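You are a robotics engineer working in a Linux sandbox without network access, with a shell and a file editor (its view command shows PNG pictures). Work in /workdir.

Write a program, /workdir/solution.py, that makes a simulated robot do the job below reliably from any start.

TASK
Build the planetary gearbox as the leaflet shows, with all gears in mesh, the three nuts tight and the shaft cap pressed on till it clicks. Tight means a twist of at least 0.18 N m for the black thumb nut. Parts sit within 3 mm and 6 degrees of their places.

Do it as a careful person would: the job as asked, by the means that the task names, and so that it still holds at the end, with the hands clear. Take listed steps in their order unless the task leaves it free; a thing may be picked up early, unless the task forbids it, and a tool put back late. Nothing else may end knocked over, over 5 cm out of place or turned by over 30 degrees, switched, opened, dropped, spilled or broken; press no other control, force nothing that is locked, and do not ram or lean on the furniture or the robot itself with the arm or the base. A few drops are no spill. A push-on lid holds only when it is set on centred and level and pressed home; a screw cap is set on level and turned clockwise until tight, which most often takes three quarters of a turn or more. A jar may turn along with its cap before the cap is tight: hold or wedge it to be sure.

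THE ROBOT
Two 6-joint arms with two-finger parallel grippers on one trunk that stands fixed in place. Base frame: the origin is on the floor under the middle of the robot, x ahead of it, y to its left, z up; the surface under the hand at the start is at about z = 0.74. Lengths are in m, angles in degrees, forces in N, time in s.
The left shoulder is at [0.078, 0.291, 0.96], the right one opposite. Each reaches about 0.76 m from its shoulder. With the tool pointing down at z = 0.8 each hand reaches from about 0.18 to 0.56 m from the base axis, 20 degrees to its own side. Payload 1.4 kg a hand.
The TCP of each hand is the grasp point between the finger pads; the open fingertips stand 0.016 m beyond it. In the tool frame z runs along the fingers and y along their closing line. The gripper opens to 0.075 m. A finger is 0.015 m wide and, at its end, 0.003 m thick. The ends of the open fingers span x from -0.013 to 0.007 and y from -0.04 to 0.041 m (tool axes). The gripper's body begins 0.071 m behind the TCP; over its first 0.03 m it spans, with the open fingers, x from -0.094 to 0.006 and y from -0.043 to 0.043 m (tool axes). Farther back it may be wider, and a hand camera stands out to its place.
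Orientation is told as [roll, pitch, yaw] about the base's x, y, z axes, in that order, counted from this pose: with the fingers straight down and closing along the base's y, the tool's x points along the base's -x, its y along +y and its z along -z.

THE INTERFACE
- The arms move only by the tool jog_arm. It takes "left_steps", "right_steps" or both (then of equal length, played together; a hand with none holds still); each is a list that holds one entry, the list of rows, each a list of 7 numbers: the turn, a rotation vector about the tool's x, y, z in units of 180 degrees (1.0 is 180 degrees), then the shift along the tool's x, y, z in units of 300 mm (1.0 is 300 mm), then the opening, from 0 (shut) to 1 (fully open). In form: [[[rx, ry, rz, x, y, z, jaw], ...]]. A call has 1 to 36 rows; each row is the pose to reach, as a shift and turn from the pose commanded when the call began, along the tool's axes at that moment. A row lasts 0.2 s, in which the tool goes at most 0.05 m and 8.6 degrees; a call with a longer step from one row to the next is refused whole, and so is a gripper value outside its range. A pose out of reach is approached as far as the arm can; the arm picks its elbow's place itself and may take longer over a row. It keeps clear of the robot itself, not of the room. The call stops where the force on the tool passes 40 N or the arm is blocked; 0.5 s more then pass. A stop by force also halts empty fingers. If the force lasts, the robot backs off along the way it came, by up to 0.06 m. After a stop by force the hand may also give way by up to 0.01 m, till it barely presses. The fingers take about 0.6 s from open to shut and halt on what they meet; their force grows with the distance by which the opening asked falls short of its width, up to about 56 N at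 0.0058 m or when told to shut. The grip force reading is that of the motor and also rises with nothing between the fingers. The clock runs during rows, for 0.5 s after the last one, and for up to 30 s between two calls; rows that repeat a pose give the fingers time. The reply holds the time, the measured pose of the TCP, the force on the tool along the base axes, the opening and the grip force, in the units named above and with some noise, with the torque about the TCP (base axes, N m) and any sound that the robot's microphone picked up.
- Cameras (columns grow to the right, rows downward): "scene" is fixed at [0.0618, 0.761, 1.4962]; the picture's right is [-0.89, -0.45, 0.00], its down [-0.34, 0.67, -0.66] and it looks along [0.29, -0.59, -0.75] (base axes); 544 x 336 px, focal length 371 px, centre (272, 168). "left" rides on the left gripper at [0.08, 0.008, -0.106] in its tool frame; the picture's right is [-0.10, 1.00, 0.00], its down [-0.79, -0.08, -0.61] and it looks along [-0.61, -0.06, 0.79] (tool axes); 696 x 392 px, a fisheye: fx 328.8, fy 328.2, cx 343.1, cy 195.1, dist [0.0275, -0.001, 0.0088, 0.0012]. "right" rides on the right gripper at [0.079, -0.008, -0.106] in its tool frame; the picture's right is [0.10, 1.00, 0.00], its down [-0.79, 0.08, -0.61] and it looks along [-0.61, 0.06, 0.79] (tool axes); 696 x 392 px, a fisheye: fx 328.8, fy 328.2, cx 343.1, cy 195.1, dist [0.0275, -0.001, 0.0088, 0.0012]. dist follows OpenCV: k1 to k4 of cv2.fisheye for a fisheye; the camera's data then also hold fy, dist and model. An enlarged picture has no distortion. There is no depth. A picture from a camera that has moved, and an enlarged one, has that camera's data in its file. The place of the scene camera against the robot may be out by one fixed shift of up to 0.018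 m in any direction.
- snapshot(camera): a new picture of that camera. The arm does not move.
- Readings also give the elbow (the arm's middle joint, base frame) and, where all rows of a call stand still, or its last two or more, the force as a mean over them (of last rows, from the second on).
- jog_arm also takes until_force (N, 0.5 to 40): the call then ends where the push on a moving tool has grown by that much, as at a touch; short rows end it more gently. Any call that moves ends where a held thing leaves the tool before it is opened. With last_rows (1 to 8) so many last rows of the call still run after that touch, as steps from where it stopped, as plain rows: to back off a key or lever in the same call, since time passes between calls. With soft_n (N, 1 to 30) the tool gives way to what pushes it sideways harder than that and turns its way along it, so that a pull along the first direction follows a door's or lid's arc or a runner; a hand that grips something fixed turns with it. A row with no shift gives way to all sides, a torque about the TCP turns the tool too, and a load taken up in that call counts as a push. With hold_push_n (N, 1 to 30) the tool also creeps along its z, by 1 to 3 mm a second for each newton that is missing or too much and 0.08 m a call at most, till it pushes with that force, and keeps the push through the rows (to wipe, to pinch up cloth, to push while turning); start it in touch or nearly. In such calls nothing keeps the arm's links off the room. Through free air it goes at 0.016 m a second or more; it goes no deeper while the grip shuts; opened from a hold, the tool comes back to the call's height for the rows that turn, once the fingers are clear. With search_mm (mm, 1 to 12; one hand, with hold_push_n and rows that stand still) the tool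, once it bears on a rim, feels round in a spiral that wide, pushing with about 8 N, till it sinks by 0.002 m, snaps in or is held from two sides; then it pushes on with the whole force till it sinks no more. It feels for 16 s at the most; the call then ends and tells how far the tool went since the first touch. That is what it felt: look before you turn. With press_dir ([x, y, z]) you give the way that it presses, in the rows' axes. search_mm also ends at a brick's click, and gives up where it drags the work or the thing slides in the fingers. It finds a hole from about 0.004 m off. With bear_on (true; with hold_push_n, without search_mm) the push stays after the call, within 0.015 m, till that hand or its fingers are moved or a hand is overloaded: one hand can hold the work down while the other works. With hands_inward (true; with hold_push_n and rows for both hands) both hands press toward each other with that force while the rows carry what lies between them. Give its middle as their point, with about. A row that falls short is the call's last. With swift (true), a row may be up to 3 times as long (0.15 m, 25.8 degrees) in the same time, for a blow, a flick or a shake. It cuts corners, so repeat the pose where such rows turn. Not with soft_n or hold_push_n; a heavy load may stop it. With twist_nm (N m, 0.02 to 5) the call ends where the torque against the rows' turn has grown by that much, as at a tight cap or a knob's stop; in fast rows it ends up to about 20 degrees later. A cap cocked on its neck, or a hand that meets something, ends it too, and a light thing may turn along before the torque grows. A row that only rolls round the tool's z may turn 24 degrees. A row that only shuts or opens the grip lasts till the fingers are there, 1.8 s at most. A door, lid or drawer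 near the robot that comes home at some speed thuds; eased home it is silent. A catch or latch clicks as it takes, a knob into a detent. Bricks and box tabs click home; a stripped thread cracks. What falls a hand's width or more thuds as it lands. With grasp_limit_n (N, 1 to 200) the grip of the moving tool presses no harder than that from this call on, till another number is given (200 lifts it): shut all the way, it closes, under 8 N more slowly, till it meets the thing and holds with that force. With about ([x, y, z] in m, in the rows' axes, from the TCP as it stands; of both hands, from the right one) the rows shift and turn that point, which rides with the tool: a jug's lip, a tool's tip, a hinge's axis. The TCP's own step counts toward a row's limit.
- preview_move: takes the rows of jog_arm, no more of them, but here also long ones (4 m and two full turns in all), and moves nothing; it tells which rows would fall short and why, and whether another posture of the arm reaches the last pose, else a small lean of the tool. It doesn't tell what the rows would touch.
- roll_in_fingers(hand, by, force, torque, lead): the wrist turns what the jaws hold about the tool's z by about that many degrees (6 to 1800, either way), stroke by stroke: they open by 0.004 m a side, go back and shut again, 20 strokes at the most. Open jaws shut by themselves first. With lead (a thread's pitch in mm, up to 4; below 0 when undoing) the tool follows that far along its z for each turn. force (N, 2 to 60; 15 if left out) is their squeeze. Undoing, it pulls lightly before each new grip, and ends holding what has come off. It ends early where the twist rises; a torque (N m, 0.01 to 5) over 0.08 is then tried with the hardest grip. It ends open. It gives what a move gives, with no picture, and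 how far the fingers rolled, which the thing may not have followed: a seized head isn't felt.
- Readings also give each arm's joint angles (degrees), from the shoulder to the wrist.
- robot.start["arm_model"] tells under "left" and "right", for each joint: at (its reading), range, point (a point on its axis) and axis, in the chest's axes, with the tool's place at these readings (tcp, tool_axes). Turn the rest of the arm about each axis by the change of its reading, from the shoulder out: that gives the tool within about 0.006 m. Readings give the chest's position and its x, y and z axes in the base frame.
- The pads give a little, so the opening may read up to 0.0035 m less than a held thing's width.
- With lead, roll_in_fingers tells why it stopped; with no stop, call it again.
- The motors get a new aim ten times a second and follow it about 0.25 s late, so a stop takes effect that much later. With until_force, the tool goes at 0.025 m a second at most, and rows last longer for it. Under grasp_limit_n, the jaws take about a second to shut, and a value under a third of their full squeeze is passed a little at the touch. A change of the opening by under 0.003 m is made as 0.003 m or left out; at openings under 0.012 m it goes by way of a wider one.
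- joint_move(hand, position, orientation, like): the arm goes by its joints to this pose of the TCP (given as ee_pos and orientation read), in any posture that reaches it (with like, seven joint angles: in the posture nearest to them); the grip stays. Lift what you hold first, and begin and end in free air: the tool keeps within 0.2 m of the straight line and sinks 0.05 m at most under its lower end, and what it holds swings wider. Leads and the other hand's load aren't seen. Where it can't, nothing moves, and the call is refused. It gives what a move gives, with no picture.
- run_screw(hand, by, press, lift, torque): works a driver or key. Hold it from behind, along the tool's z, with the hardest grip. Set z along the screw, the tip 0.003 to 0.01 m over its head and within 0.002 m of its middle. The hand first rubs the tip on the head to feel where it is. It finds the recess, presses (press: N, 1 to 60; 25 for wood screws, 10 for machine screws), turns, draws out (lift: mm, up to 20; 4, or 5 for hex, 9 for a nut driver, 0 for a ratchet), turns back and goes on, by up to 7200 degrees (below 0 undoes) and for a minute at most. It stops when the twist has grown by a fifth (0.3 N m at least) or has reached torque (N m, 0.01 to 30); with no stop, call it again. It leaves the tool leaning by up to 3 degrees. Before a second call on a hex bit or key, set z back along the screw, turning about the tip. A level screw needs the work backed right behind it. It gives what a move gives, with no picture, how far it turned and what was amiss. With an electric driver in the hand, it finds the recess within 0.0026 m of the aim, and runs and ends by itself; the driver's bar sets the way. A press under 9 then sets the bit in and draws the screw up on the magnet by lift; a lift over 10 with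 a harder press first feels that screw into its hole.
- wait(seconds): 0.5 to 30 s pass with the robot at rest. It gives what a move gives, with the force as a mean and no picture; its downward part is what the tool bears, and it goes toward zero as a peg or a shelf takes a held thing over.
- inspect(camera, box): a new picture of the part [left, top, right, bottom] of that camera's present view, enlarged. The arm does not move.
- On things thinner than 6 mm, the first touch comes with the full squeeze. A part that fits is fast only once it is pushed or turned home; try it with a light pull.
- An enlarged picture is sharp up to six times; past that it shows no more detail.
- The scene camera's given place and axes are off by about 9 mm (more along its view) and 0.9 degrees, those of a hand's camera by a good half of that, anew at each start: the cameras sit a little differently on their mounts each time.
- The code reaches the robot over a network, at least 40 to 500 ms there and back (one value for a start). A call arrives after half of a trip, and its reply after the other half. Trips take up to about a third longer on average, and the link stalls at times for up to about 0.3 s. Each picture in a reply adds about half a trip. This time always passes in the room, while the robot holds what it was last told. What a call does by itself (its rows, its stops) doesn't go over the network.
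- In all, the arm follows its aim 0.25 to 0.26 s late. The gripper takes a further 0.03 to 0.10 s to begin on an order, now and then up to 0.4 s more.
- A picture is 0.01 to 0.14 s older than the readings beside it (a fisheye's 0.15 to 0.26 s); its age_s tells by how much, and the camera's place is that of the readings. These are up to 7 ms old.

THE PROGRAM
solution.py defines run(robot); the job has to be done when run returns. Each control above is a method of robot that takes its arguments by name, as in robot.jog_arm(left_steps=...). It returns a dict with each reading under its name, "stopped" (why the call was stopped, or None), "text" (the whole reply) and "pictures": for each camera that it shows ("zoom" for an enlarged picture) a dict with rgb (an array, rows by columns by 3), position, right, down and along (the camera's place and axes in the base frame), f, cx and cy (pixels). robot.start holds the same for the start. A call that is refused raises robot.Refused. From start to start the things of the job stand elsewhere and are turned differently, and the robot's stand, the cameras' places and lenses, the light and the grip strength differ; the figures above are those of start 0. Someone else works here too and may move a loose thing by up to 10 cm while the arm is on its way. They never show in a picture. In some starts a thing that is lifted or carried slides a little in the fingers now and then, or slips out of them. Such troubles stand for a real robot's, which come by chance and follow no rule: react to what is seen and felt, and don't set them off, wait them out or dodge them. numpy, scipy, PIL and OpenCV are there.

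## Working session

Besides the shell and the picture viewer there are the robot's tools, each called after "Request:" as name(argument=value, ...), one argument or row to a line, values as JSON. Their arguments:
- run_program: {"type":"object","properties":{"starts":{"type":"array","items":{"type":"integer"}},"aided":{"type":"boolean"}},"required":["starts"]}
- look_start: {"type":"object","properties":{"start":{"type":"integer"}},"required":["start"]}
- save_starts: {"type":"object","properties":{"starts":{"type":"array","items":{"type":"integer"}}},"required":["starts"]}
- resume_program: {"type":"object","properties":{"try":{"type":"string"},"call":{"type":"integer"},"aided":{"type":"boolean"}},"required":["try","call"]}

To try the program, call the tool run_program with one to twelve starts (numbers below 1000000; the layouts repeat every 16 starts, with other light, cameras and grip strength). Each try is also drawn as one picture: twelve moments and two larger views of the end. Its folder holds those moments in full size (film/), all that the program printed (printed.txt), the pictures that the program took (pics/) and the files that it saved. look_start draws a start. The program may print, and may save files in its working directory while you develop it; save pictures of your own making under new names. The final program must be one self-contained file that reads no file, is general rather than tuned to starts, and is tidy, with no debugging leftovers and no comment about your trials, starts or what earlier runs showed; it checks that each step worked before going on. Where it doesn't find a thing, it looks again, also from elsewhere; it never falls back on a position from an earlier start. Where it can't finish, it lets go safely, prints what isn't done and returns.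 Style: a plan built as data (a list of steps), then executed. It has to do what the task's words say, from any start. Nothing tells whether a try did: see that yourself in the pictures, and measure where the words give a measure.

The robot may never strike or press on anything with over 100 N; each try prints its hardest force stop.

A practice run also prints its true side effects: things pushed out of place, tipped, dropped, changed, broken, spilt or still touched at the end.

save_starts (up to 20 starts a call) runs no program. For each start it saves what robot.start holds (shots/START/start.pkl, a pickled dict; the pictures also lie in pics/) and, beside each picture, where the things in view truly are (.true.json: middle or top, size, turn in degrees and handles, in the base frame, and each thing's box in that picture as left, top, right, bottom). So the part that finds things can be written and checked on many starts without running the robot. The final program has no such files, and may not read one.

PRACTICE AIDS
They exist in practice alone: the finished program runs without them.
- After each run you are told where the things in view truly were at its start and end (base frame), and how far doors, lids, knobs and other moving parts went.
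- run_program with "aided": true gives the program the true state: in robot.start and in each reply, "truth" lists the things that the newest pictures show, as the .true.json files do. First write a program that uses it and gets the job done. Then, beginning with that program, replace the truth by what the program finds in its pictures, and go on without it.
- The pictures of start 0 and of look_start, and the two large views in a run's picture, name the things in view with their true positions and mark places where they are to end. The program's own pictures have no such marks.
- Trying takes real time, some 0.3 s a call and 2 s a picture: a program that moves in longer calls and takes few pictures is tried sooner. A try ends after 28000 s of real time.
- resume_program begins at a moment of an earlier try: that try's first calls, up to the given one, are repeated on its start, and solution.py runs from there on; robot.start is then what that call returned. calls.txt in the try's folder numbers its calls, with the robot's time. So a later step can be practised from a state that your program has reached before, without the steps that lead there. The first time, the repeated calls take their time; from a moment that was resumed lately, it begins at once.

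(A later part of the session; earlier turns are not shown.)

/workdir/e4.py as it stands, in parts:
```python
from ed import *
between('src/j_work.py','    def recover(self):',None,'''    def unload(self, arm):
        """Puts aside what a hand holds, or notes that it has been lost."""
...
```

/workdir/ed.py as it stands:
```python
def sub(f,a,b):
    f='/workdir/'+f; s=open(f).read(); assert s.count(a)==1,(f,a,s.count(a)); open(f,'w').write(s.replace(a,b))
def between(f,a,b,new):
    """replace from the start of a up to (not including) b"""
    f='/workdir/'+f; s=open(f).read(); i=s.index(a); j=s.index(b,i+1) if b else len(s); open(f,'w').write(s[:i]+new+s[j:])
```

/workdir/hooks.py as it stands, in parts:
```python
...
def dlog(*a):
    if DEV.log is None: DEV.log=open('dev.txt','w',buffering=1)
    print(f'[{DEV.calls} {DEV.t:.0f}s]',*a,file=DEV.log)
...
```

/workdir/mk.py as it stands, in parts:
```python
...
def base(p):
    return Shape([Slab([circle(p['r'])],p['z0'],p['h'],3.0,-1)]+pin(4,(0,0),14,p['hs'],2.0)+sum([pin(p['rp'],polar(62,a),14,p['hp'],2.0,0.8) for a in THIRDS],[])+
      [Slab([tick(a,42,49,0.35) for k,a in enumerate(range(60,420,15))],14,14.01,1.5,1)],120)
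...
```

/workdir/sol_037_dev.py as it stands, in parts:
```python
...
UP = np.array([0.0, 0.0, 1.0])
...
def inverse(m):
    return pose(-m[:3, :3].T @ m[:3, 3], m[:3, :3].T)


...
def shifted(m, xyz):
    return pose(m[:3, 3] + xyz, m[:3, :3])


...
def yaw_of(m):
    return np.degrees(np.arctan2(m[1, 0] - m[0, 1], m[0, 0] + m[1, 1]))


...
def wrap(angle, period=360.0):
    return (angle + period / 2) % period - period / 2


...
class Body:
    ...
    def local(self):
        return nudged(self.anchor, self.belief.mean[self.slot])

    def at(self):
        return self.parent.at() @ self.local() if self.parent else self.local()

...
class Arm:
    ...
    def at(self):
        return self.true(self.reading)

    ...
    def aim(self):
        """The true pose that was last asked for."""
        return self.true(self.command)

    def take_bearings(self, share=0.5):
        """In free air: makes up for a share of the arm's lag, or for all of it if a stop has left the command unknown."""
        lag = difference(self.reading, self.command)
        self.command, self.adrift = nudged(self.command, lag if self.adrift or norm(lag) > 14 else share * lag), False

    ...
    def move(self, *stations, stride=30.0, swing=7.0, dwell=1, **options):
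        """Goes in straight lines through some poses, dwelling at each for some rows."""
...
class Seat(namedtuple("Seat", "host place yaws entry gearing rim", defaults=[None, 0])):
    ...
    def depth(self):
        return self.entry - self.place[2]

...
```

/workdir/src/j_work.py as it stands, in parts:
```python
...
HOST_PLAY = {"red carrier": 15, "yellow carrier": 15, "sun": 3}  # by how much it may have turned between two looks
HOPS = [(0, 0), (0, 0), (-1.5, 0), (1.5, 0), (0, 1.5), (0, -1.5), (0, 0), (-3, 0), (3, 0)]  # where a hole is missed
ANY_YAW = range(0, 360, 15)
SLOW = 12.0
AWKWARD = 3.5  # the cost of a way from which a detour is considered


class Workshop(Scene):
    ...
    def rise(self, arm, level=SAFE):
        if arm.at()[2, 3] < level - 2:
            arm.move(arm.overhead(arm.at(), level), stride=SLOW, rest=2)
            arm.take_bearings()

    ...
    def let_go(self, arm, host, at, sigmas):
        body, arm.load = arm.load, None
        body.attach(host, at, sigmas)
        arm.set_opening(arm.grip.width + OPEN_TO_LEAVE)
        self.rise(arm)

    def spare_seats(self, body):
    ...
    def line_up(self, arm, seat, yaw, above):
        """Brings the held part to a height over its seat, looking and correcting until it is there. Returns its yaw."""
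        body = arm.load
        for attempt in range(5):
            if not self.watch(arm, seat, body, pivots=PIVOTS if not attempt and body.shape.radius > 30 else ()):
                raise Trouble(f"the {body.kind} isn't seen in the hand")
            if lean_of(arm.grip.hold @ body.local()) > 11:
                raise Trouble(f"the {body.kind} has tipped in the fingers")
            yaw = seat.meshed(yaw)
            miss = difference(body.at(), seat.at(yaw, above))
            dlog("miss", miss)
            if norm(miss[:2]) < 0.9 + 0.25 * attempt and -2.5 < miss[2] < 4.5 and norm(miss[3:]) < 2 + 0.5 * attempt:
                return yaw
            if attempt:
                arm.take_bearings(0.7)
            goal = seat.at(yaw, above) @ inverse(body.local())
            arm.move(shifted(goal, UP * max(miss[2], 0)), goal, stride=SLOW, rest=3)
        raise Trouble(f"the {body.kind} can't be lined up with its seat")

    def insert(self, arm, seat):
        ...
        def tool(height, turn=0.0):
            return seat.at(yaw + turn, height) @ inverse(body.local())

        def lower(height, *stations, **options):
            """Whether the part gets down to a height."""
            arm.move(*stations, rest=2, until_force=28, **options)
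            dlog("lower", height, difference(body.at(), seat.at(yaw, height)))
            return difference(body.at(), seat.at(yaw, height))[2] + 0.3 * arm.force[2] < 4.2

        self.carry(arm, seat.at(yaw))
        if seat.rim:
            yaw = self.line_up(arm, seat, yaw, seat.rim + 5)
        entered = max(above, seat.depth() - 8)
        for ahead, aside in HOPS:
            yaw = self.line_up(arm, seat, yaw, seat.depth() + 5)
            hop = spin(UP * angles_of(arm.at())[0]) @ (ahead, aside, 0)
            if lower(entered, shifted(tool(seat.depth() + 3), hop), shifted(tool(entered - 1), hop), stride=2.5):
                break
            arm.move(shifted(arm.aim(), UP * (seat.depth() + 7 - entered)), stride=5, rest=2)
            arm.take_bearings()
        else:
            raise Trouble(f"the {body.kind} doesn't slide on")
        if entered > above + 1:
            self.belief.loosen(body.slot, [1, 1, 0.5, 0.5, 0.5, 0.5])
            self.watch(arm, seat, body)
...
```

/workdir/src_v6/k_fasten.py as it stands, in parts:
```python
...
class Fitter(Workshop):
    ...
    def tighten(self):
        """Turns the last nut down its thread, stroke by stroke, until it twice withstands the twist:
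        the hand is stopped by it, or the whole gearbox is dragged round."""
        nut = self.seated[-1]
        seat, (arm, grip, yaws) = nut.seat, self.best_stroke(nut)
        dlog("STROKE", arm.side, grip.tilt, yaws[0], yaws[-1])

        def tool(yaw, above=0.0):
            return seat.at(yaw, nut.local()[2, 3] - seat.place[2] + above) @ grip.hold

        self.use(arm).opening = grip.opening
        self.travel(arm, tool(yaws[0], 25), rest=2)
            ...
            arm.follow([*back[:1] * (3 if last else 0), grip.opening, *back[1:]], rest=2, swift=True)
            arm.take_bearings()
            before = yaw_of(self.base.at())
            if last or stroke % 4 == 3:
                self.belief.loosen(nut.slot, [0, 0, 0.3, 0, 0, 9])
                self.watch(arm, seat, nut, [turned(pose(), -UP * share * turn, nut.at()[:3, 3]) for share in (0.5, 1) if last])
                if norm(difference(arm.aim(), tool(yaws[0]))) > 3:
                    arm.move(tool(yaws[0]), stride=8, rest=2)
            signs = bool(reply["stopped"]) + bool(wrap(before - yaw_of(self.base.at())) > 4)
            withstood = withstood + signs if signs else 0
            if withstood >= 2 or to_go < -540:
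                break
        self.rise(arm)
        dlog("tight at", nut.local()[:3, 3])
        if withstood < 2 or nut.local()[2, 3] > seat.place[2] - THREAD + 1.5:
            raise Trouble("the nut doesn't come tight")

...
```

```bash
cd /workdir; cp -r src src_v7; cat > e5.py <<'E'
from ed import *
between('src/k_fasten.py','''        """Turns the last nut down''','        nut = self.seated[-1]','''        """Turns the last nut down its thread, stroke by stroke, until it twice withstands the twist and goes no farther:
        the hand is stopped by it, or the whole gearbox is dragged round."""
''')
between('src/k_fasten.py','            signs = bool(reply','        self.rise(arm)\n        dlog("tight at"','''            dragged = wrap(before - yaw_of(self.base.at()))
            withstood = withstood + 1 if reply["stopped"] or dragged > 4 else 0
            tight = withstood >= 2 and turn - dragged < 10
            if tight or to_go < -540:
                break
''')
sub('src/k_fasten.py','if withstood < 2 or nut.local()','if not tight or nut.local()')
sub('src/j_work.py','''HOPS = [(0, 0), (0, 0), (-1.5, 0), (1.5, 0), (0, 1.5), (0, -1.5), (0, 0), (-3, 0), (3, 0)]  # where a hole is missed
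''','''HOPS = [(0, 0, 0), (0, 0, 0), (0, 0, -5), (0, 0, 5), (-1.5, 0, 0), (1.5, 0, 0), (0, 1.5, 0), (0, -1.5, 0), (0, 0, 0),
        (-3, 0, 0), (3, 0, 0)]  # ahead, aside and round, where a hole is missed
''')
sub('src/j_work.py','for ahead, aside in HOPS:','for ahead, aside, turn in HOPS:')
sub('src/j_work.py','shifted(tool(seat.depth() + 3), hop), shifted(tool(entered - 1), hop), stride=2.5)','shifted(tool(seat.depth() + 3, turn), hop), shifted(tool(entered - 1, turn), hop), stride=2.5)')
sub('src/j_work.py','''            if attempt:
                arm.take_bearings(0.7)
            goal = seat.at(yaw, above) @ inverse(body.local())
            arm.move(shifted(goal, UP * max(miss[2], 0)), goal, stride=SLOW, rest=3)
''','''            goal, height = seat.at(yaw, above) @ inverse(body.local()), max(miss[2], 0)
            if height > 2.5 and arm.force[2] > RESTING:
                height += 3
                arm.move(shifted(arm.aim(), UP * height), stride=5, rest=2)
            if attempt:
                arm.take_bearings(0.7)
            arm.move(shifted(goal, UP * height), goal, stride=SLOW, rest=3)
''')
sub('src/j_work.py','''SLOW = 12.0
''','''SLOW = 12.0
RESTING = 5.0  # N of upward force from which a held part may have come down on something
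''')
sub('src/j_work.py','''            yaw = self.line_up(arm, seat, yaw, seat.rim + 5)
''','''            inward = seat._replace(place=seat.place * (0.95, 0.95, 1))
            yaw = self.line_up(arm, inward, yaw, seat.rim + 5)
            arm.move(inward.at(yaw, seat.depth() + 5) @ inverse(body.local()), stride=5, rest=2)
''')
E
python e5.py; python build.py hooks.py m_dev.py; sed -n '/def line_up/,/def sits/p' src/j_work.py
```

```text
    def line_up(self, arm, seat, yaw, above):
        """Brings the held part to a height over its seat, looking and correcting until it is there. Returns its yaw."""
        body = arm.load
        for attempt in range(5):
            if not self.watch(arm, seat, body, pivots=PIVOTS if not attempt and body.shape.radius > 30 else ()):
                raise Trouble(f"the {body.kind} isn't seen in the hand")
            if lean_of(arm.grip.hold @ body.local()) > 11:
                raise Trouble(f"the {body.kind} has tipped in the fingers")
            yaw = seat.meshed(yaw)
            miss = difference(body.at(), seat.at(yaw, above))
            dlog("miss", miss)
            if norm(miss[:2]) < 0.9 + 0.25 * attempt and -2.5 < miss[2] < 4.5 and norm(miss[3:]) < 2 + 0.5 * attempt:
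                return yaw
            goal, height = seat.at(yaw, above) @ inverse(body.local()), max(miss[2], 0)
            if height > 2.5 and arm.force[2] > RESTING:
                height += 3
                arm.move(shifted(arm.aim(), UP * height), stride=5, rest=2)
            if attempt:
                arm.take_bearings(0.7)
            arm.move(shifted(goal, UP * height), goal, stride=SLOW, rest=3)
        raise Trouble(f"the {body.kind} can't be lined up with its seat")

    def insert(self, arm, seat):
        """Carries the held part over its seat and slides it on as far as the hand can follow. Returns its yaw."""
        body = arm.load
        cost, yaw, above = Room(self.things(but=body)).landing(arm, inverse(body.local()), arm.grip.width, seat)
        if cost == np.inf:
            raise Trouble(f"the {body.kind} can't be brought to its seat as it is held")

        def tool(height, turn=0.0):
            return seat.at(yaw + turn, height) @ inverse(body.local())

        def lower(height, *stations, **options):
            """Whether the part gets down to a height."""
            arm.move(*stations, rest=2, until_force=28, **options)
            dlog("lower", height, difference(body.at(), seat.at(yaw, height)))
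            return difference(body.at(), seat.at(yaw, height))[2] + 0.3 * arm.force[2] < 4.2

        self.carry(arm, seat.at(yaw))
        if seat.rim:
            inward = seat._replace(place=seat.place * (0.95, 0.95, 1))
            yaw = self.line_up(arm, inward, yaw, seat.rim + 5)
            arm.move(inward.at(yaw, seat.depth() + 5) @ inverse(body.local()), stride=5, rest=2)
        entered = max(above, seat.depth() - 8)
        for ahead, aside, turn in HOPS:
            yaw = self.line_up(arm, seat, yaw, seat.depth() + 5)
            hop = spin(UP * angles_of(arm.at())[0]) @ (ahead, aside, 0)
            if lower(entered, shifted(tool(seat.depth() + 3, turn), hop), shifted(tool(entered - 1, turn), hop), stride=2.5):
                break
            arm.move(shifted(arm.aim(), UP * (seat.depth() + 7 - entered)), stride=5, rest=2)
            arm.take_bearings()
        else:
            raise Trouble(f"the {body.kind} doesn't slide on")
        if entered > above + 1:
            self.belief.loosen(body.slot, [1, 1, 0.5, 0.5, 0.5, 0.5])
            self.watch(arm, seat, body)
            yaw = seat.meshed(yaw)
            dlog("entered", difference(body.at(), seat.at(yaw, entered)))
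            if not lower(above, tool(above), stride=5) and body.kind in TURNING:
                lower(above, *(tool(above + 2, turn) for turn in (-6, 6, -12, 12, 0)), tool(above), swing=3)
        return yaw

    def sits(self, arm, seat, body, yaw):
```

```bash
cd /workdir; python - <<'E'
from ed import *
sub('src/j_work.py','seat.place * (0.95, 0.95, 1))\n','seat.place * (0.95, 0.95, 1))  # keeps the teeth off the rim\n')
E
python build.py hooks.py m_dev.py
```

```text
(no output)
```

Request:
run_program(
  starts=[96,97,98,99,100,101,102,104,105,107,108,109],
)

```text
start 96: the program ran to its end; ended at 1787 s after 702 calls; force stops 0; side effects: none; picture: runs/038_start96/film.png
truly, at the start (base frame, m): gearbox base middle [0.459, 0.153, 0.795], turned -80.0 degrees; red planet carrier middle [0.34, 0.321, 0.758], turned -81.0 degrees; yellow planet carrier middle [0.511, 0.327, 0.767], turned -106.0 degrees; ring gear middle [0.36, 0.48, 0.758], turned -119.0 degrees; planet gear middle [0.337, -0.01, 0.753], turned -90.0 degrees; planet gear middle [0.337, -0.078, 0.753], turned -73.0 degrees; planet gear middle [0.337, -0.146, 0.753], turned -56.0 degrees; ring gear middle [0.509, 0.492, 0.758], turned -91.0 degrees; planet gear middle [0.405, -0.014, 0.753], turned -81.0 degrees; planet gear middle [0.405, -0.082, 0.753], turned -64.0 degrees; planet gear middle [0.405, -0.15, 0.753], turned -47.0 degrees; sun gear middle [0.34, -0.22, 0.767], turned -90.0 degrees; gearbox bridge middle [0.512, -0.185, 0.748], turned -82.0 degrees; crank handle middle [0.551, -0.073, 0.76], turned -148.0 degrees; white spacer middle [0.404, 0.389, 0.749], turned -91.0 degrees; white spacer middle [0.425, 0.341, 0.749], turned -91.0 degrees
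truly, at the end (base frame, m): gearbox base middle [0.382, 0.152, 0.795], turned -87.0 degrees; red planet carrier middle [0.384, 0.145, 0.768], turned 19.0 degrees; yellow planet carrier middle [0.378, 0.158, 0.787], turned -145.0 degrees; ring gear middle [0.379, 0.145, 0.778], turned 153.0 degrees; planet gear middle [0.402, 0.174, 0.773], turned 32.0 degrees; planet gear middle [0.37, 0.125, 0.801], turned -93.0 degrees; ring gear middle [0.379, 0.145, 0.806], turned 153.0 degrees; planet gear middle [0.353, 0.158, 0.773], turned -180.0 degrees; planet gear middle [0.412, 0.155, 0.801], turned 27.0 degrees; planet gear middle [0.365, 0.176, 0.801], turned -34.0 degrees; sun gear middle [0.382, 0.152, 0.815], turned -135.0 degrees; gearbox bridge middle [0.398, 0.153, 0.824], turned -87.0 degrees; crank handle middle [0.37, 0.14, 0.844], turned -135.0 degrees; white spacer middle [0.444, 0.155, 0.759], turned -14.0 degrees; white spacer middle [0.349, 0.204, 0.759], turned 121.0 degrees; white spacer middle [0.353, 0.096, 0.759], turned -98.0 degrees
163 the lower ring gear : the ring has slipped from the fingers
steps done 26 of 26 cpu 288

start 97: the program ran to its end; ended at 1637 s after 704 calls; force stops 0; side effects: none; picture: runs/038_start97/film.png
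truly, at the start (base frame, m): gearbox base middle [0.427, 0.047, 0.795], turned -104.0 degrees; red planet carrier middle [0.292, 0.272, 0.758], turned -84.0 degrees; yellow planet carrier middle [0.462, 0.268, 0.767], turned -109.0 degrees; ring gear middle [0.32, 0.43, 0.758], turned -122.0 degrees; planet gear middle [0.287, -0.11, 0.753], turned -90.0 degrees; planet gear middle [0.287, -0.178, 0.753], turned -73.0 degrees; planet gear middle [0.287, -0.246, 0.753], turned -56.0 degrees; ring gear middle [0.47, 0.433, 0.758], turned -94.0 degrees; planet gear middle [0.355, -0.114, 0.753], turned -81.0 degrees; planet gear middle [0.355, -0.182, 0.753], turned -64.0 degrees; planet gear middle [0.355, -0.25, 0.753], turned -47.0 degrees; sun gear middle [0.29, -0.32, 0.767], turned -90.0 degrees; gearbox bridge middle [0.462, -0.285, 0.748], turned -82.0 degrees; crank handle middle [0.515, -0.128, 0.76], turned 121.0 degrees; white spacer middle [0.359, 0.337, 0.749], turned -94.0 degrees; white spacer middle [0.377, 0.287, 0.749], turned -94.0 degrees
truly, at the end (base frame, m): gearbox base middle [0.325, 0.052, 0.795], turned -109.0 degrees; red planet carrier middle [0.329, 0.045, 0.768], turned 22.0 degrees; yellow planet carrier middle [0.319, 0.056, 0.787], turned -123.0 degrees; ring gear middle [0.324, 0.06, 0.806], turned 11.0 degrees; planet gear middle [0.337, 0.024, 0.773], turned -101.0 degrees; planet gear middle [0.301, 0.068, 0.801], turned -51.0 degrees; planet gear middle [0.324, 0.022, 0.801], turned 100.0 degrees; ring gear middle [0.334, 0.049, 0.778], turned -109.0 degrees; planet gear middle [0.344, 0.076, 0.773], turned 48.0 degrees; planet gear middle [0.353, 0.065, 0.801], turned -141.0 degrees; planet gear middle [0.296, 0.056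, 0.773], turned 18.0 degrees; sun gear middle [0.326, 0.052, 0.815], turned 44.0 degrees; gearbox bridge middle [0.323, 0.067, 0.824], turned 11.0 degrees; crank handle middle [0.31, 0.056, 0.844], turned 164.0 degrees; white spacer middle [0.314, 0.112, 0.759], turned 94.0 degrees; white spacer middle [0.384, 0.032, 0.759], turned -33.0 degrees
304 an upper planet : the planet isn't seen where it was
steps done 26 of 26 cpu 280

start 98: the program ran to its end; ended at 1843 s after 842 calls; force stops 0; side effects: none; picture: runs/038_start98/film.png
truly, at the start (base frame, m): gearbox base middle [0.342, 0.107, 0.795], turned 15.0 degrees; red planet carrier middle [0.258, 0.319, 0.758], turned -80.0 degrees; yellow planet carrier middle [0.428, 0.326, 0.767], turned -105.0 degrees; ring gear middle [0.276, 0.479, 0.758], turned -118.0 degrees; planet gear middle [0.237, -0.06, 0.753], turned -90.0 degrees; planet gear middle [0.237, -0.128, 0.753], turned -73.0 degrees; planet gear middle [0.237, -0.196, 0.753], turned -56.0 degrees; ring gear middle [0.425, 0.491, 0.758], turned -90.0 degrees; planet gear middle [0.305, -0.064, 0.753], turned -81.0 degrees; planet gear middle [0.305, -0.132, 0.753], turned -64.0 degrees; planet gear middle [0.305, -0.2, 0.753], turned -47.0 degrees; sun gear middle [0.24, -0.27, 0.767], turned -90.0 degrees; gearbox bridge middle [0.412, -0.235, 0.748], turned -82.0 degrees; crank handle middle [0.44, -0.076, 0.76], turned -70.0 degrees; white spacer middle [0.321, 0.388, 0.749], turned -90.0 degrees; white spacer middle [0.342, 0.34, 0.749], turned -90.0 degrees
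truly, at the end (base frame, m): gearbox base middle [0.349, 0.132, 0.795], turned 2.0 degrees; red planet carrier middle [0.342, 0.135, 0.768], turned -110.0 degrees; yellow planet carrier middle [0.348, 0.14, 0.787], turned -177.0 degrees; ring gear middle [0.349, 0.14, 0.806], turned 2.0 degrees; planet gear middle [0.354, 0.103, 0.773], turned -73.0 degrees; planet gear middle [0.372, 0.152, 0.773], turned 74.0 degrees; planet gear middle [0.347, 0.162, 0.801], turned -62.0 degrees; ring gear middle [0.343, 0.128, 0.778], turned 122.0 degrees; planet gear middle [0.321, 0.143, 0.773], turned -43.0 degrees; planet gear middle [0.376, 0.119, 0.801], turned 179.0 degrees; planet gear middle [0.324, 0.116, 0.801], turned -121.0 degrees; sun gear middle [0.349, 0.132, 0.815], turned 39.0 degrees; gearbox bridge middle [0.349, 0.147, 0.824], turned 2.0 degrees; crank handle middle [0.336, 0.122, 0.844], turned -141.0 degrees; white spacer middle [0.347, 0.194, 0.759], turned 95.0 degrees; white spacer middle [0.404, 0.103, 0.759], turned 123.0 degrees
795 the cap on the shaft : the grip on the cap missed
803 the cap on the shaft : the cap isn't seen where it was
steps done 26 of 26 cpu 342

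start 99: the program ran to its end; ended at 1561 s after 682 calls; force stops 0; side effects: none; picture: runs/038_start99/film.png
truly, at the start (base frame, m): gearbox base middle [0.381, 0.172, 0.795], turned -8.0 degrees; red planet carrier middle [0.299, 0.358, 0.758], turned -81.0 degrees; yellow planet carrier middle [0.469, 0.365, 0.767], turned -106.0 degrees; ring gear middle [0.318, 0.517, 0.758], turned -119.0 degrees; planet gear middle [0.287, -0.01, 0.753], turned -90.0 degrees; planet gear middle [0.287, -0.078, 0.753], turned -73.0 degrees; planet gear middle [0.287, -0.146, 0.753], turned -56.0 degrees; ring gear middle [0.467, 0.53, 0.758], turned -91.0 degrees; planet gear middle [0.355, -0.014, 0.753], turned -81.0 degrees; planet gear middle [0.355, -0.082, 0.753], turned -64.0 degrees; planet gear middle [0.355, -0.15, 0.753], turned -47.0 degrees; sun gear middle [0.29, -0.22, 0.767], turned -90.0 degrees; gearbox bridge middle [0.462, -0.185, 0.748], turned -82.0 degrees; crank handle middle [0.489, -0.03, 0.76], turned -68.0 degrees; white spacer middle [0.362, 0.427, 0.749], turned -91.0 degrees; white spacer middle [0.384, 0.379, 0.749], turned -91.0 degrees
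truly, at the end (base frame, m): gearbox base middle [0.354, 0.171, 0.795], turned -26.0 degrees; red planet carrier middle [0.35, 0.165, 0.768], turned -38.0 degrees; yellow planet carrier middle [0.352, 0.179, 0.787], turned -164.0 degrees; ring gear middle [0.358, 0.165, 0.806], turned -146.0 degrees; planet gear middle [0.336, 0.148, 0.773], turned -124.0 degrees; planet gear middle [0.384, 0.167, 0.773], turned 27.0 degrees; planet gear middle [0.334, 0.15, 0.801], turned 68.0 degrees; ring gear middle [0.346, 0.171, 0.778], turned 94.0 degrees; planet gear middle [0.343, 0.199, 0.773], turned 88.0 degrees; planet gear middle [0.346, 0.2, 0.801], turned -50.0 degrees; planet gear middle [0.383, 0.164, 0.801], turned -21.0 degrees; sun gear middle [0.354, 0.172, 0.815], turned -96.0 degrees; gearbox bridge middle [0.361, 0.186, 0.824], turned -26.0 degrees; crank handle middle [0.353, 0.155, 0.844], turned -95.0 degrees; white spacer middle [0.382, 0.227, 0.759], turned 169.0 degrees; white spacer middle [0.293, 0.167, 0.759], turned 53.0 degrees
steps done 26 of 26 cpu 259

start 100: the program ran to its end; ended at 1798 s after 833 calls; force stops 0; side effects: none; picture: runs/038_start100/film.png
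truly, at the start (base frame, m): gearbox base middle [0.511, 0.107, 0.795], turned -160.0 degrees; red planet carrier middle [0.33, 0.287, 0.758], turned -81.0 degrees; yellow planet carrier middle [0.5, 0.292, 0.767], turned -106.0 degrees; ring gear middle [0.35, 0.446, 0.758], turned -119.0 degrees; planet gear middle [0.33, -0.057, 0.753], turned -94.0 degrees; planet gear middle [0.325, -0.125, 0.753], turned -77.0 degrees; planet gear middle [0.321, -0.192, 0.753], turned -60.0 degrees; ring gear middle [0.499, 0.457, 0.758], turned -91.0 degrees; planet gear middle [0.397, -0.065, 0.753], turned -85.0 degrees; planet gear middle [0.393, -0.133, 0.753], turned -68.0 degrees; planet gear middle [0.389, -0.201, 0.753], turned -51.0 degrees; sun gear middle [0.319, -0.267, 0.767], turned -94.0 degrees; gearbox bridge middle [0.494, -0.242, 0.748], turned -86.0 degrees; crank handle middle [0.543, -0.09, 0.76], turned -98.0 degrees; white spacer middle [0.394, 0.355, 0.749], turned -91.0 degrees; white spacer middle [0.415, 0.306, 0.749], turned -91.0 degrees
truly, at the end (base frame, m): gearbox base middle [0.339, 0.107, 0.795], turned -161.0 degrees; red planet carrier middle [0.335, 0.114, 0.768], turned -146.0 degrees; yellow planet carrier middle [0.346, 0.109, 0.787], turned 104.0 degrees; ring gear middle [0.331, 0.109, 0.778], turned 79.0 degrees; planet gear middle [0.369, 0.109, 0.773], turned -37.0 degrees; planet gear middle [0.368, 0.115, 0.801], turned 30.0 degrees; planet gear middle [0.331, 0.079, 0.801], turned -91.0 degrees; ring gear middle [0.342, 0.1, 0.806], turned -161.0 degrees; planet gear middle [0.322, 0.132, 0.773], turned -129.0 degrees; planet gear middle [0.325, 0.081, 0.773], turned -99.0 degrees; planet gear middle [0.318, 0.129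, 0.801], turned -30.0 degrees; sun gear middle [0.339, 0.108, 0.815], turned 178.0 degrees; gearbox bridge middle [0.349, 0.12, 0.824], turned -41.0 degrees; crank handle middle [0.347, 0.093, 0.844], turned -62.0 degrees; white spacer middle [0.279, 0.119, 0.759], turned -20.0 degrees; white spacer middle [0.38, 0.155, 0.759], turned 2.0 degrees
274 a lower planet : the planet can't be brought to its seat as it is held
325 the yellow carrier : the yellow carrier isn't seen in the hand
steps done 26 of 26 cpu 320

start 101: the program ran to its end; ended at 2013 s after 770 calls; force stops 0; side effects: none; picture: runs/038_start101/film.png
truly, at the start (base frame, m): gearbox base middle [0.58, 0.16, 0.795], turned -19.0 degrees; red planet carrier middle [0.38, 0.371, 0.758], turned -87.0 degrees; yellow planet carrier middle [0.55, 0.359, 0.767], turned -112.0 degrees; ring gear middle [0.417, 0.528, 0.758], turned -125.0 degrees; planet gear middle [0.384, -0.012, 0.753], turned -92.0 degrees; planet gear middle [0.382, -0.08, 0.753], turned -75.0 degrees; planet gear middle [0.38, -0.148, 0.753], turned -58.0 degrees; ring gear middle [0.566, 0.523, 0.758], turned -97.0 degrees; planet gear middle [0.452, -0.018, 0.753], turned -83.0 degrees; planet gear middle [0.45, -0.086, 0.753], turned -66.0 degrees; planet gear middle [0.447, -0.154, 0.753], turned -49.0 degrees; sun gear middle [0.38, -0.222, 0.767], turned -92.0 degrees; gearbox bridge middle [0.554, -0.192, 0.748], turned -84.0 degrees; crank handle middle [0.591, -0.041, 0.76], turned 6.0 degrees; white spacer middle [0.451, 0.433, 0.749], turned -97.0 degrees; white spacer middle [0.467, 0.382, 0.749], turned -97.0 degrees
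truly, at the end (base frame, m): gearbox base middle [0.408, 0.153, 0.795], turned -31.0 degrees; red planet carrier middle [0.404, 0.16, 0.768], turned -150.0 degrees; yellow planet carrier middle [0.411, 0.16, 0.787], turned 155.0 degrees; ring gear middle [0.412, 0.147, 0.778], turned -152.0 degrees; planet gear middle [0.438, 0.153, 0.773], turned -4.0 degrees; planet gear middle [0.393, 0.179, 0.773], turned -35.0 degrees; planet gear middle [0.425, 0.129, 0.801], turned -44.0 degrees; ring gear middle [0.412, 0.147, 0.806], turned -152.0 degrees; planet gear middle [0.393, 0.127, 0.773], turned 24.0 degrees; planet gear middle [0.379, 0.151, 0.801], turned 46.0 degrees; planet gear middle [0.421, 0.18, 0.801], turned 76.0 degrees; sun gear middle [0.408, 0.153, 0.815], turned -97.0 degrees; gearbox bridge middle [0.416, 0.14, 0.824], turned -152.0 degrees; crank handle middle [0.423, 0.16, 0.844], turned 24.0 degrees; white spacer middle [0.441, 0.206, 0.759], turned -7.0 degrees; white spacer middle [0.346, 0.155, 0.759], turned -19.0 degrees
389 the sun gear : the sun can't be lined up with its seat
steps done 26 of 26 cpu 336

start 102: the program ran to its end; ended at 1936 s after 779 calls; force stops 0; side effects: none; picture: runs/038_start102/film.png
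truly, at the start (base frame, m): gearbox base middle [0.482, 0.09, 0.795], turned 8.0 degrees; red planet carrier middle [0.405, 0.332, 0.758], turned -88.0 degrees; yellow planet carrier middle [0.574, 0.316, 0.767], turned -113.0 degrees; ring gear middle [0.444, 0.487, 0.758], turned -126.0 degrees; planet gear middle [0.387, -0.06, 0.753], turned -90.0 degrees; planet gear middle [0.387, -0.128, 0.753], turned -73.0 degrees; planet gear middle [0.387, -0.196, 0.753], turned -56.0 degrees; ring gear middle [0.593, 0.48, 0.758], turned -98.0 degrees; planet gear middle [0.455, -0.064, 0.753], turned -81.0 degrees; planet gear middle [0.455, -0.132, 0.753], turned -64.0 degrees; planet gear middle [0.455, -0.2, 0.753], turned -47.0 degrees; sun gear middle [0.39, -0.27, 0.767], turned -90.0 degrees; gearbox bridge middle [0.562, -0.235, 0.748], turned -82.0 degrees; crank handle middle [0.605, -0.093, 0.76], turned 51.0 degrees; white spacer middle [0.476, 0.392, 0.749], turned -98.0 degrees; white spacer middle [0.491, 0.341, 0.749], turned -98.0 degrees
truly, at the end (base frame, m): gearbox base middle [0.429, 0.107, 0.795], turned 16.0 degrees; red planet carrier middle [0.421, 0.108, 0.768], turned -101.0 degrees; yellow planet carrier middle [0.425, 0.113, 0.787], turned -154.0 degrees; ring gear middle [0.423, 0.102, 0.778], turned 136.0 degrees; planet gear middle [0.438, 0.079, 0.773], turned -109.0 degrees; planet gear middle [0.448, 0.13, 0.773], turned 72.0 degrees; planet gear middle [0.415, 0.134, 0.801], turned -33.0 degrees; ring gear middle [0.423, 0.102, 0.806], turned 136.0 degrees; planet gear middle [0.399, 0.113, 0.773], turned 161.0 degrees; planet gear middle [0.458, 0.105, 0.801], turned -3.0 degrees; planet gear middle [0.412, 0.082, 0.801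], turned -64.0 degrees; sun gear middle [0.428, 0.107, 0.815], turned 26.0 degrees; gearbox bridge middle [0.424, 0.122, 0.824], turned 16.0 degrees; crank handle middle [0.43, 0.124, 0.844], turned 86.0 degrees; white spacer middle [0.489, 0.092, 0.759], turned -170.0 degrees; white spacer middle [0.386, 0.062, 0.759], turned -143.0 degrees
steps done 26 of 26 cpu 459

start 104: the program ran to its end; ended at 1613 s after 746 calls; force stops 0; side effects: none; picture: runs/038_start104/film.png
truly, at the start (base frame, m): gearbox base middle [0.365, 0.061, 0.795], turned 93.0 degrees; red planet carrier middle [0.307, 0.234, 0.758], turned -79.0 degrees; yellow planet carrier middle [0.477, 0.246, 0.767], turned -104.0 degrees; ring gear middle [0.321, 0.393, 0.758], turned -117.0 degrees; planet gear middle [0.304, -0.107, 0.753], turned -100.0 degrees; planet gear middle [0.292, -0.174, 0.753], turned -83.0 degrees; planet gear middle [0.28, -0.241, 0.753], turned -66.0 degrees; ring gear middle [0.47, 0.411, 0.758], turned -89.0 degrees; planet gear middle [0.37, -0.123, 0.753], turned -91.0 degrees; planet gear middle [0.358, -0.19, 0.753], turned -74.0 degrees; planet gear middle [0.346, -0.257, 0.753], turned -57.0 degrees; sun gear middle [0.27, -0.315, 0.767], turned -100.0 degrees; gearbox bridge middle [0.445, -0.311, 0.748], turned -92.0 degrees; crank handle middle [0.517, -0.207, 0.76], turned 122.0 degrees; white spacer middle [0.368, 0.304, 0.749], turned -89.0 degrees; white spacer middle [0.391, 0.257, 0.749], turned -89.0 degrees
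truly, at the end (base frame, m): gearbox base middle [0.331, 0.071, 0.795], turned 67.0 degrees; red planet carrier middle [0.332, 0.078, 0.768], turned 174.0 degrees; yellow planet carrier middle [0.336, 0.076, 0.787], turned 132.0 degrees; ring gear middle [0.324, 0.074, 0.806], turned 67.0 degrees; planet gear middle [0.303, 0.059, 0.773], turned 154.0 degrees; planet gear middle [0.337, 0.041, 0.801], turned -90.0 degrees; planet gear middle [0.302, 0.08, 0.801], turned 178.0 degrees; ring gear middle [0.332, 0.063, 0.778], turned -173.0 degrees; planet gear middle [0.355, 0.053, 0.773], turned 127.0 degrees; planet gear middle [0.354, 0.09, 0.801], turned 63.0 degrees; sun gear middle [0.331, 0.07, 0.815], turned 51.0 degrees; gearbox bridge middle [0.344, 0.08, 0.824], turned -53.0 degrees; crank handle middle [0.316, 0.073, 0.844], turned 171.0 degrees; white spacer middle [0.339, 0.009, 0.759], turned -92.0 degrees; white spacer middle [0.381, 0.108, 0.759], turned -27.0 degrees; white spacer middle [0.274, 0.095, 0.759], turned -31.0 degrees
steps done 26 of 26 cpu 226

start 105: the program ran to its end; ended at 1824 s after 707 calls; force stops 0; side effects: none; picture: runs/038_start105/film.png
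truly, at the start (base frame, m): gearbox base middle [0.469, 0.001, 0.795], turned -103.0 degrees; red planet carrier middle [0.294, 0.225, 0.758], turned -87.0 degrees; yellow planet carrier middle [0.464, 0.214, 0.767], turned -112.0 degrees; ring gear middle [0.33, 0.381, 0.758], turned -125.0 degrees; planet gear middle [0.287, -0.16, 0.753], turned -90.0 degrees; planet gear middle [0.287, -0.228, 0.753], turned -73.0 degrees; planet gear middle [0.287, -0.296, 0.753], turned -56.0 degrees; ring gear middle [0.48, 0.378, 0.758], turned -97.0 degrees; planet gear middle [0.355, -0.164, 0.753], turned -81.0 degrees; planet gear middle [0.355, -0.232, 0.753], turned -64.0 degrees; planet gear middle [0.355, -0.3, 0.753], turned -47.0 degrees; sun gear middle [0.29, -0.37, 0.767], turned -90.0 degrees; gearbox bridge middle [0.462, -0.335, 0.748], turned -82.0 degrees; crank handle middle [0.502, -0.179, 0.76], turned -94.0 degrees; white spacer middle [0.364, 0.287, 0.749], turned -97.0 degrees; white spacer middle [0.381, 0.236, 0.749], turned -97.0 degrees
truly, at the end (base frame, m): gearbox base middle [0.345, 0.0, 0.795], turned -114.0 degrees; red planet carrier middle [0.347, -0.008, 0.768], turned 18.0 degrees; yellow planet carrier middle [0.339, 0.004, 0.787], turned -126.0 degrees; ring gear middle [0.344, 0.008, 0.806], turned 6.0 degrees; planet gear middle [0.372, 0.012, 0.801], turned 0.0 degrees; planet gear middle [0.32, 0.017, 0.801], turned -30.0 degrees; planet gear middle [0.341, -0.03, 0.801], turned 120.0 degrees; ring gear middle [0.338, -0.005, 0.778], turned 126.0 degrees; planet gear middle [0.354, -0.029, 0.773], turned -79.0 degrees; planet gear middle [0.316, 0.006, 0.773], turned 161.0 degrees; sun gear middle [0.345, 0.0, 0.815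], turned -13.0 degrees; gearbox bridge middle [0.358, -0.007, 0.824], turned -114.0 degrees; crank handle middle [0.334, -0.012, 0.844], turned -133.0 degrees; white spacer middle [0.402, -0.026, 0.759], turned -67.0 degrees; white spacer middle [0.295, -0.037, 0.759], turned -156.0 degrees; white spacer middle [0.339, 0.061, 0.759], turned 28.0 degrees
steps done 26 of 26 cpu 261

start 107: the program ran to its end; ended at 1742 s after 781 calls; force stops 0; side effects: none; picture: runs/038_start107/film.png
truly, at the start (base frame, m): gearbox base middle [0.416, 0.053, 0.795], turned -95.0 degrees; red planet carrier middle [0.304, 0.283, 0.758], turned -80.0 degrees; yellow planet carrier middle [0.474, 0.291, 0.767], turned -105.0 degrees; ring gear middle [0.322, 0.443, 0.758], turned -118.0 degrees; planet gear middle [0.287, -0.11, 0.753], turned -90.0 degrees; planet gear middle [0.287, -0.178, 0.753], turned -73.0 degrees; planet gear middle [0.287, -0.246, 0.753], turned -56.0 degrees; ring gear middle [0.471, 0.456, 0.758], turned -90.0 degrees; planet gear middle [0.355, -0.114, 0.753], turned -81.0 degrees; planet gear middle [0.355, -0.182, 0.753], turned -64.0 degrees; planet gear middle [0.355, -0.25, 0.753], turned -47.0 degrees; sun gear middle [0.29, -0.32, 0.767], turned -90.0 degrees; gearbox bridge middle [0.462, -0.285, 0.748], turned -82.0 degrees; crank handle middle [0.495, -0.127, 0.76], turned 161.0 degrees; white spacer middle [0.366, 0.352, 0.749], turned -90.0 degrees; white spacer middle [0.388, 0.304, 0.749], turned -90.0 degrees
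truly, at the end (base frame, m): gearbox base middle [0.339, 0.041, 0.795], turned -110.0 degrees; red planet carrier middle [0.339, 0.034, 0.768], turned 6.0 degrees; yellow planet carrier middle [0.332, 0.045, 0.787], turned -124.0 degrees; ring gear middle [0.337, 0.049, 0.806], turned 10.0 degrees; planet gear middle [0.362, 0.058, 0.773], turned -163.0 degrees; planet gear middle [0.314, 0.057, 0.801], turned -56.0 degrees; planet gear middle [0.365, 0.054, 0.801], turned 65.0 degrees; ring gear middle [0.332, 0.036, 0.778], turned 130.0 degrees; planet gear middle [0.341, 0.011, 0.773], turned -75.0 degrees; planet gear middle [0.337, 0.011, 0.801], turned -55.0 degrees; planet gear middle [0.311, 0.053, 0.773], turned 16.0 degrees; sun gear middle [0.339, 0.041, 0.815], turned 18.0 degrees; gearbox bridge middle [0.336, 0.056, 0.824], turned 10.0 degrees; crank handle middle [0.326, 0.052, 0.844], turned 137.0 degrees; white spacer middle [0.291, 0.002, 0.759], turned 102.0 degrees; white spacer middle [0.397, 0.019, 0.759], turned -30.0 degrees
steps done 26 of 26 cpu 252

start 108: the program ran to its end; ended at 1815 s after 708 calls; force stops 0; side effects: none; picture: runs/038_start108/film.png
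truly, at the start (base frame, m): gearbox base middle [0.388, 0.109, 0.795], turned -87.0 degrees; red planet carrier middle [0.309, 0.269, 0.758], turned -78.0 degrees; yellow planet carrier middle [0.479, 0.285, 0.767], turned -103.0 degrees; ring gear middle [0.32, 0.43, 0.758], turned -116.0 degrees; planet gear middle [0.278, -0.065, 0.753], turned -92.0 degrees; planet gear middle [0.275, -0.132, 0.753], turned -75.0 degrees; planet gear middle [0.272, -0.2, 0.753], turned -58.0 degrees; ring gear middle [0.468, 0.45, 0.758], turned -88.0 degrees; planet gear middle [0.346, -0.071, 0.753], turned -83.0 degrees; planet gear middle [0.343, -0.139, 0.753], turned -66.0 degrees; planet gear middle [0.34, -0.207, 0.753], turned -49.0 degrees; sun gear middle [0.272, -0.274, 0.767], turned -92.0 degrees; gearbox bridge middle [0.446, -0.247, 0.748], turned -84.0 degrees; crank handle middle [0.703, -0.173, 0.756], turned -118.0 degrees; white spacer middle [0.369, 0.341, 0.749], turned -88.0 degrees; white spacer middle [0.393, 0.294, 0.749], turned -88.0 degrees
truly, at the end (base frame, m): gearbox base middle [0.328, 0.107, 0.795], turned -97.0 degrees; red planet carrier middle [0.32, 0.107, 0.768], turned -86.0 degrees; yellow planet carrier middle [0.323, 0.113, 0.787], turned -141.0 degrees; ring gear middle [0.325, 0.115, 0.806], turned 23.0 degrees; planet gear middle [0.298, 0.105, 0.773], turned -30.0 degrees; planet gear middle [0.341, 0.134, 0.773], turned -90.0 degrees; planet gear middle [0.317, 0.079, 0.801], turned -37.0 degrees; ring gear middle [0.336, 0.107, 0.778], turned -97.0 degrees; planet gear middle [0.345, 0.083, 0.773], turned -90.0 degrees; planet gear middle [0.309, 0.131, 0.801], turned -70.0 degrees; planet gear middle [0.357, 0.112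, 0.801], turned 22.0 degrees; sun gear middle [0.328, 0.107, 0.815], turned 25.0 degrees; gearbox bridge middle [0.322, 0.122, 0.824], turned 23.0 degrees; crank handle middle [0.326, 0.091, 0.844], turned -95.0 degrees; white spacer middle [0.389, 0.1, 0.759], turned -39.0 degrees; white spacer middle [0.304, 0.164, 0.759], turned -76.0 degrees
156 the red carrier on the shaft : the red carrier isn't seen where it was
steps done 26 of 26 cpu 281

start 109: the program ran to its end; ended at 1716 s after 809 calls; force stops 0; side effects: none; picture: runs/038_start109/film.png
truly, at the start (base frame, m): gearbox base middle [0.441, 0.083, 0.795], turned 0.0 degrees; red planet carrier middle [0.338, 0.303, 0.758], turned -82.0 degrees; yellow planet carrier middle [0.509, 0.307, 0.767], turned -107.0 degrees; ring gear middle [0.36, 0.462, 0.758], turned -120.0 degrees; planet gear middle [0.337, -0.06, 0.753], turned -90.0 degrees; planet gear middle [0.337, -0.128, 0.753], turned -73.0 degrees; planet gear middle [0.337, -0.196, 0.753], turned -56.0 degrees; ring gear middle [0.509, 0.472, 0.758], turned -92.0 degrees; planet gear middle [0.405, -0.064, 0.753], turned -81.0 degrees; planet gear middle [0.405, -0.132, 0.753], turned -64.0 degrees; planet gear middle [0.405, -0.2, 0.753], turned -47.0 degrees; sun gear middle [0.34, -0.27, 0.767], turned -90.0 degrees; gearbox bridge middle [0.512, -0.235, 0.748], turned -82.0 degrees; crank handle middle [0.546, -0.098, 0.76], turned -35.0 degrees; white spacer middle [0.402, 0.371, 0.749], turned -92.0 degrees; white spacer middle [0.423, 0.322, 0.749], turned -92.0 degrees
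truly, at the end (base frame, m): gearbox base middle [0.386, 0.1, 0.795], turned -9.0 degrees; red planet carrier middle [0.383, 0.093, 0.768], turned -23.0 degrees; yellow planet carrier middle [0.387, 0.107, 0.787], turned 175.0 degrees; ring gear middle [0.387, 0.107, 0.806], turned -9.0 degrees; planet gear middle [0.416, 0.103, 0.773], turned -12.0 degrees; planet gear middle [0.41, 0.083, 0.801], turned -20.0 degrees; planet gear middle [0.359, 0.087, 0.801], turned 42.0 degrees; ring gear middle [0.392, 0.094, 0.778], turned -129.0 degrees; planet gear middle [0.368, 0.124, 0.773], turned 79.0 degrees; planet gear middle [0.388, 0.129, 0.801], turned -79.0 degrees; sun gear middle [0.386, 0.1, 0.815], turned -140.0 degrees; gearbox bridge middle [0.389, 0.115, 0.824], turned -9.0 degrees; crank handle middle [0.399, 0.11, 0.844], turned 40.0 degrees; white spacer middle [0.396, 0.161, 0.759], turned -113.0 degrees; white spacer middle [0.434, 0.06, 0.759], turned -53.0 degrees; white spacer middle [0.328, 0.078, 0.759], turned -106.0 degrees
steps done 26 of 26 cpu 297
```

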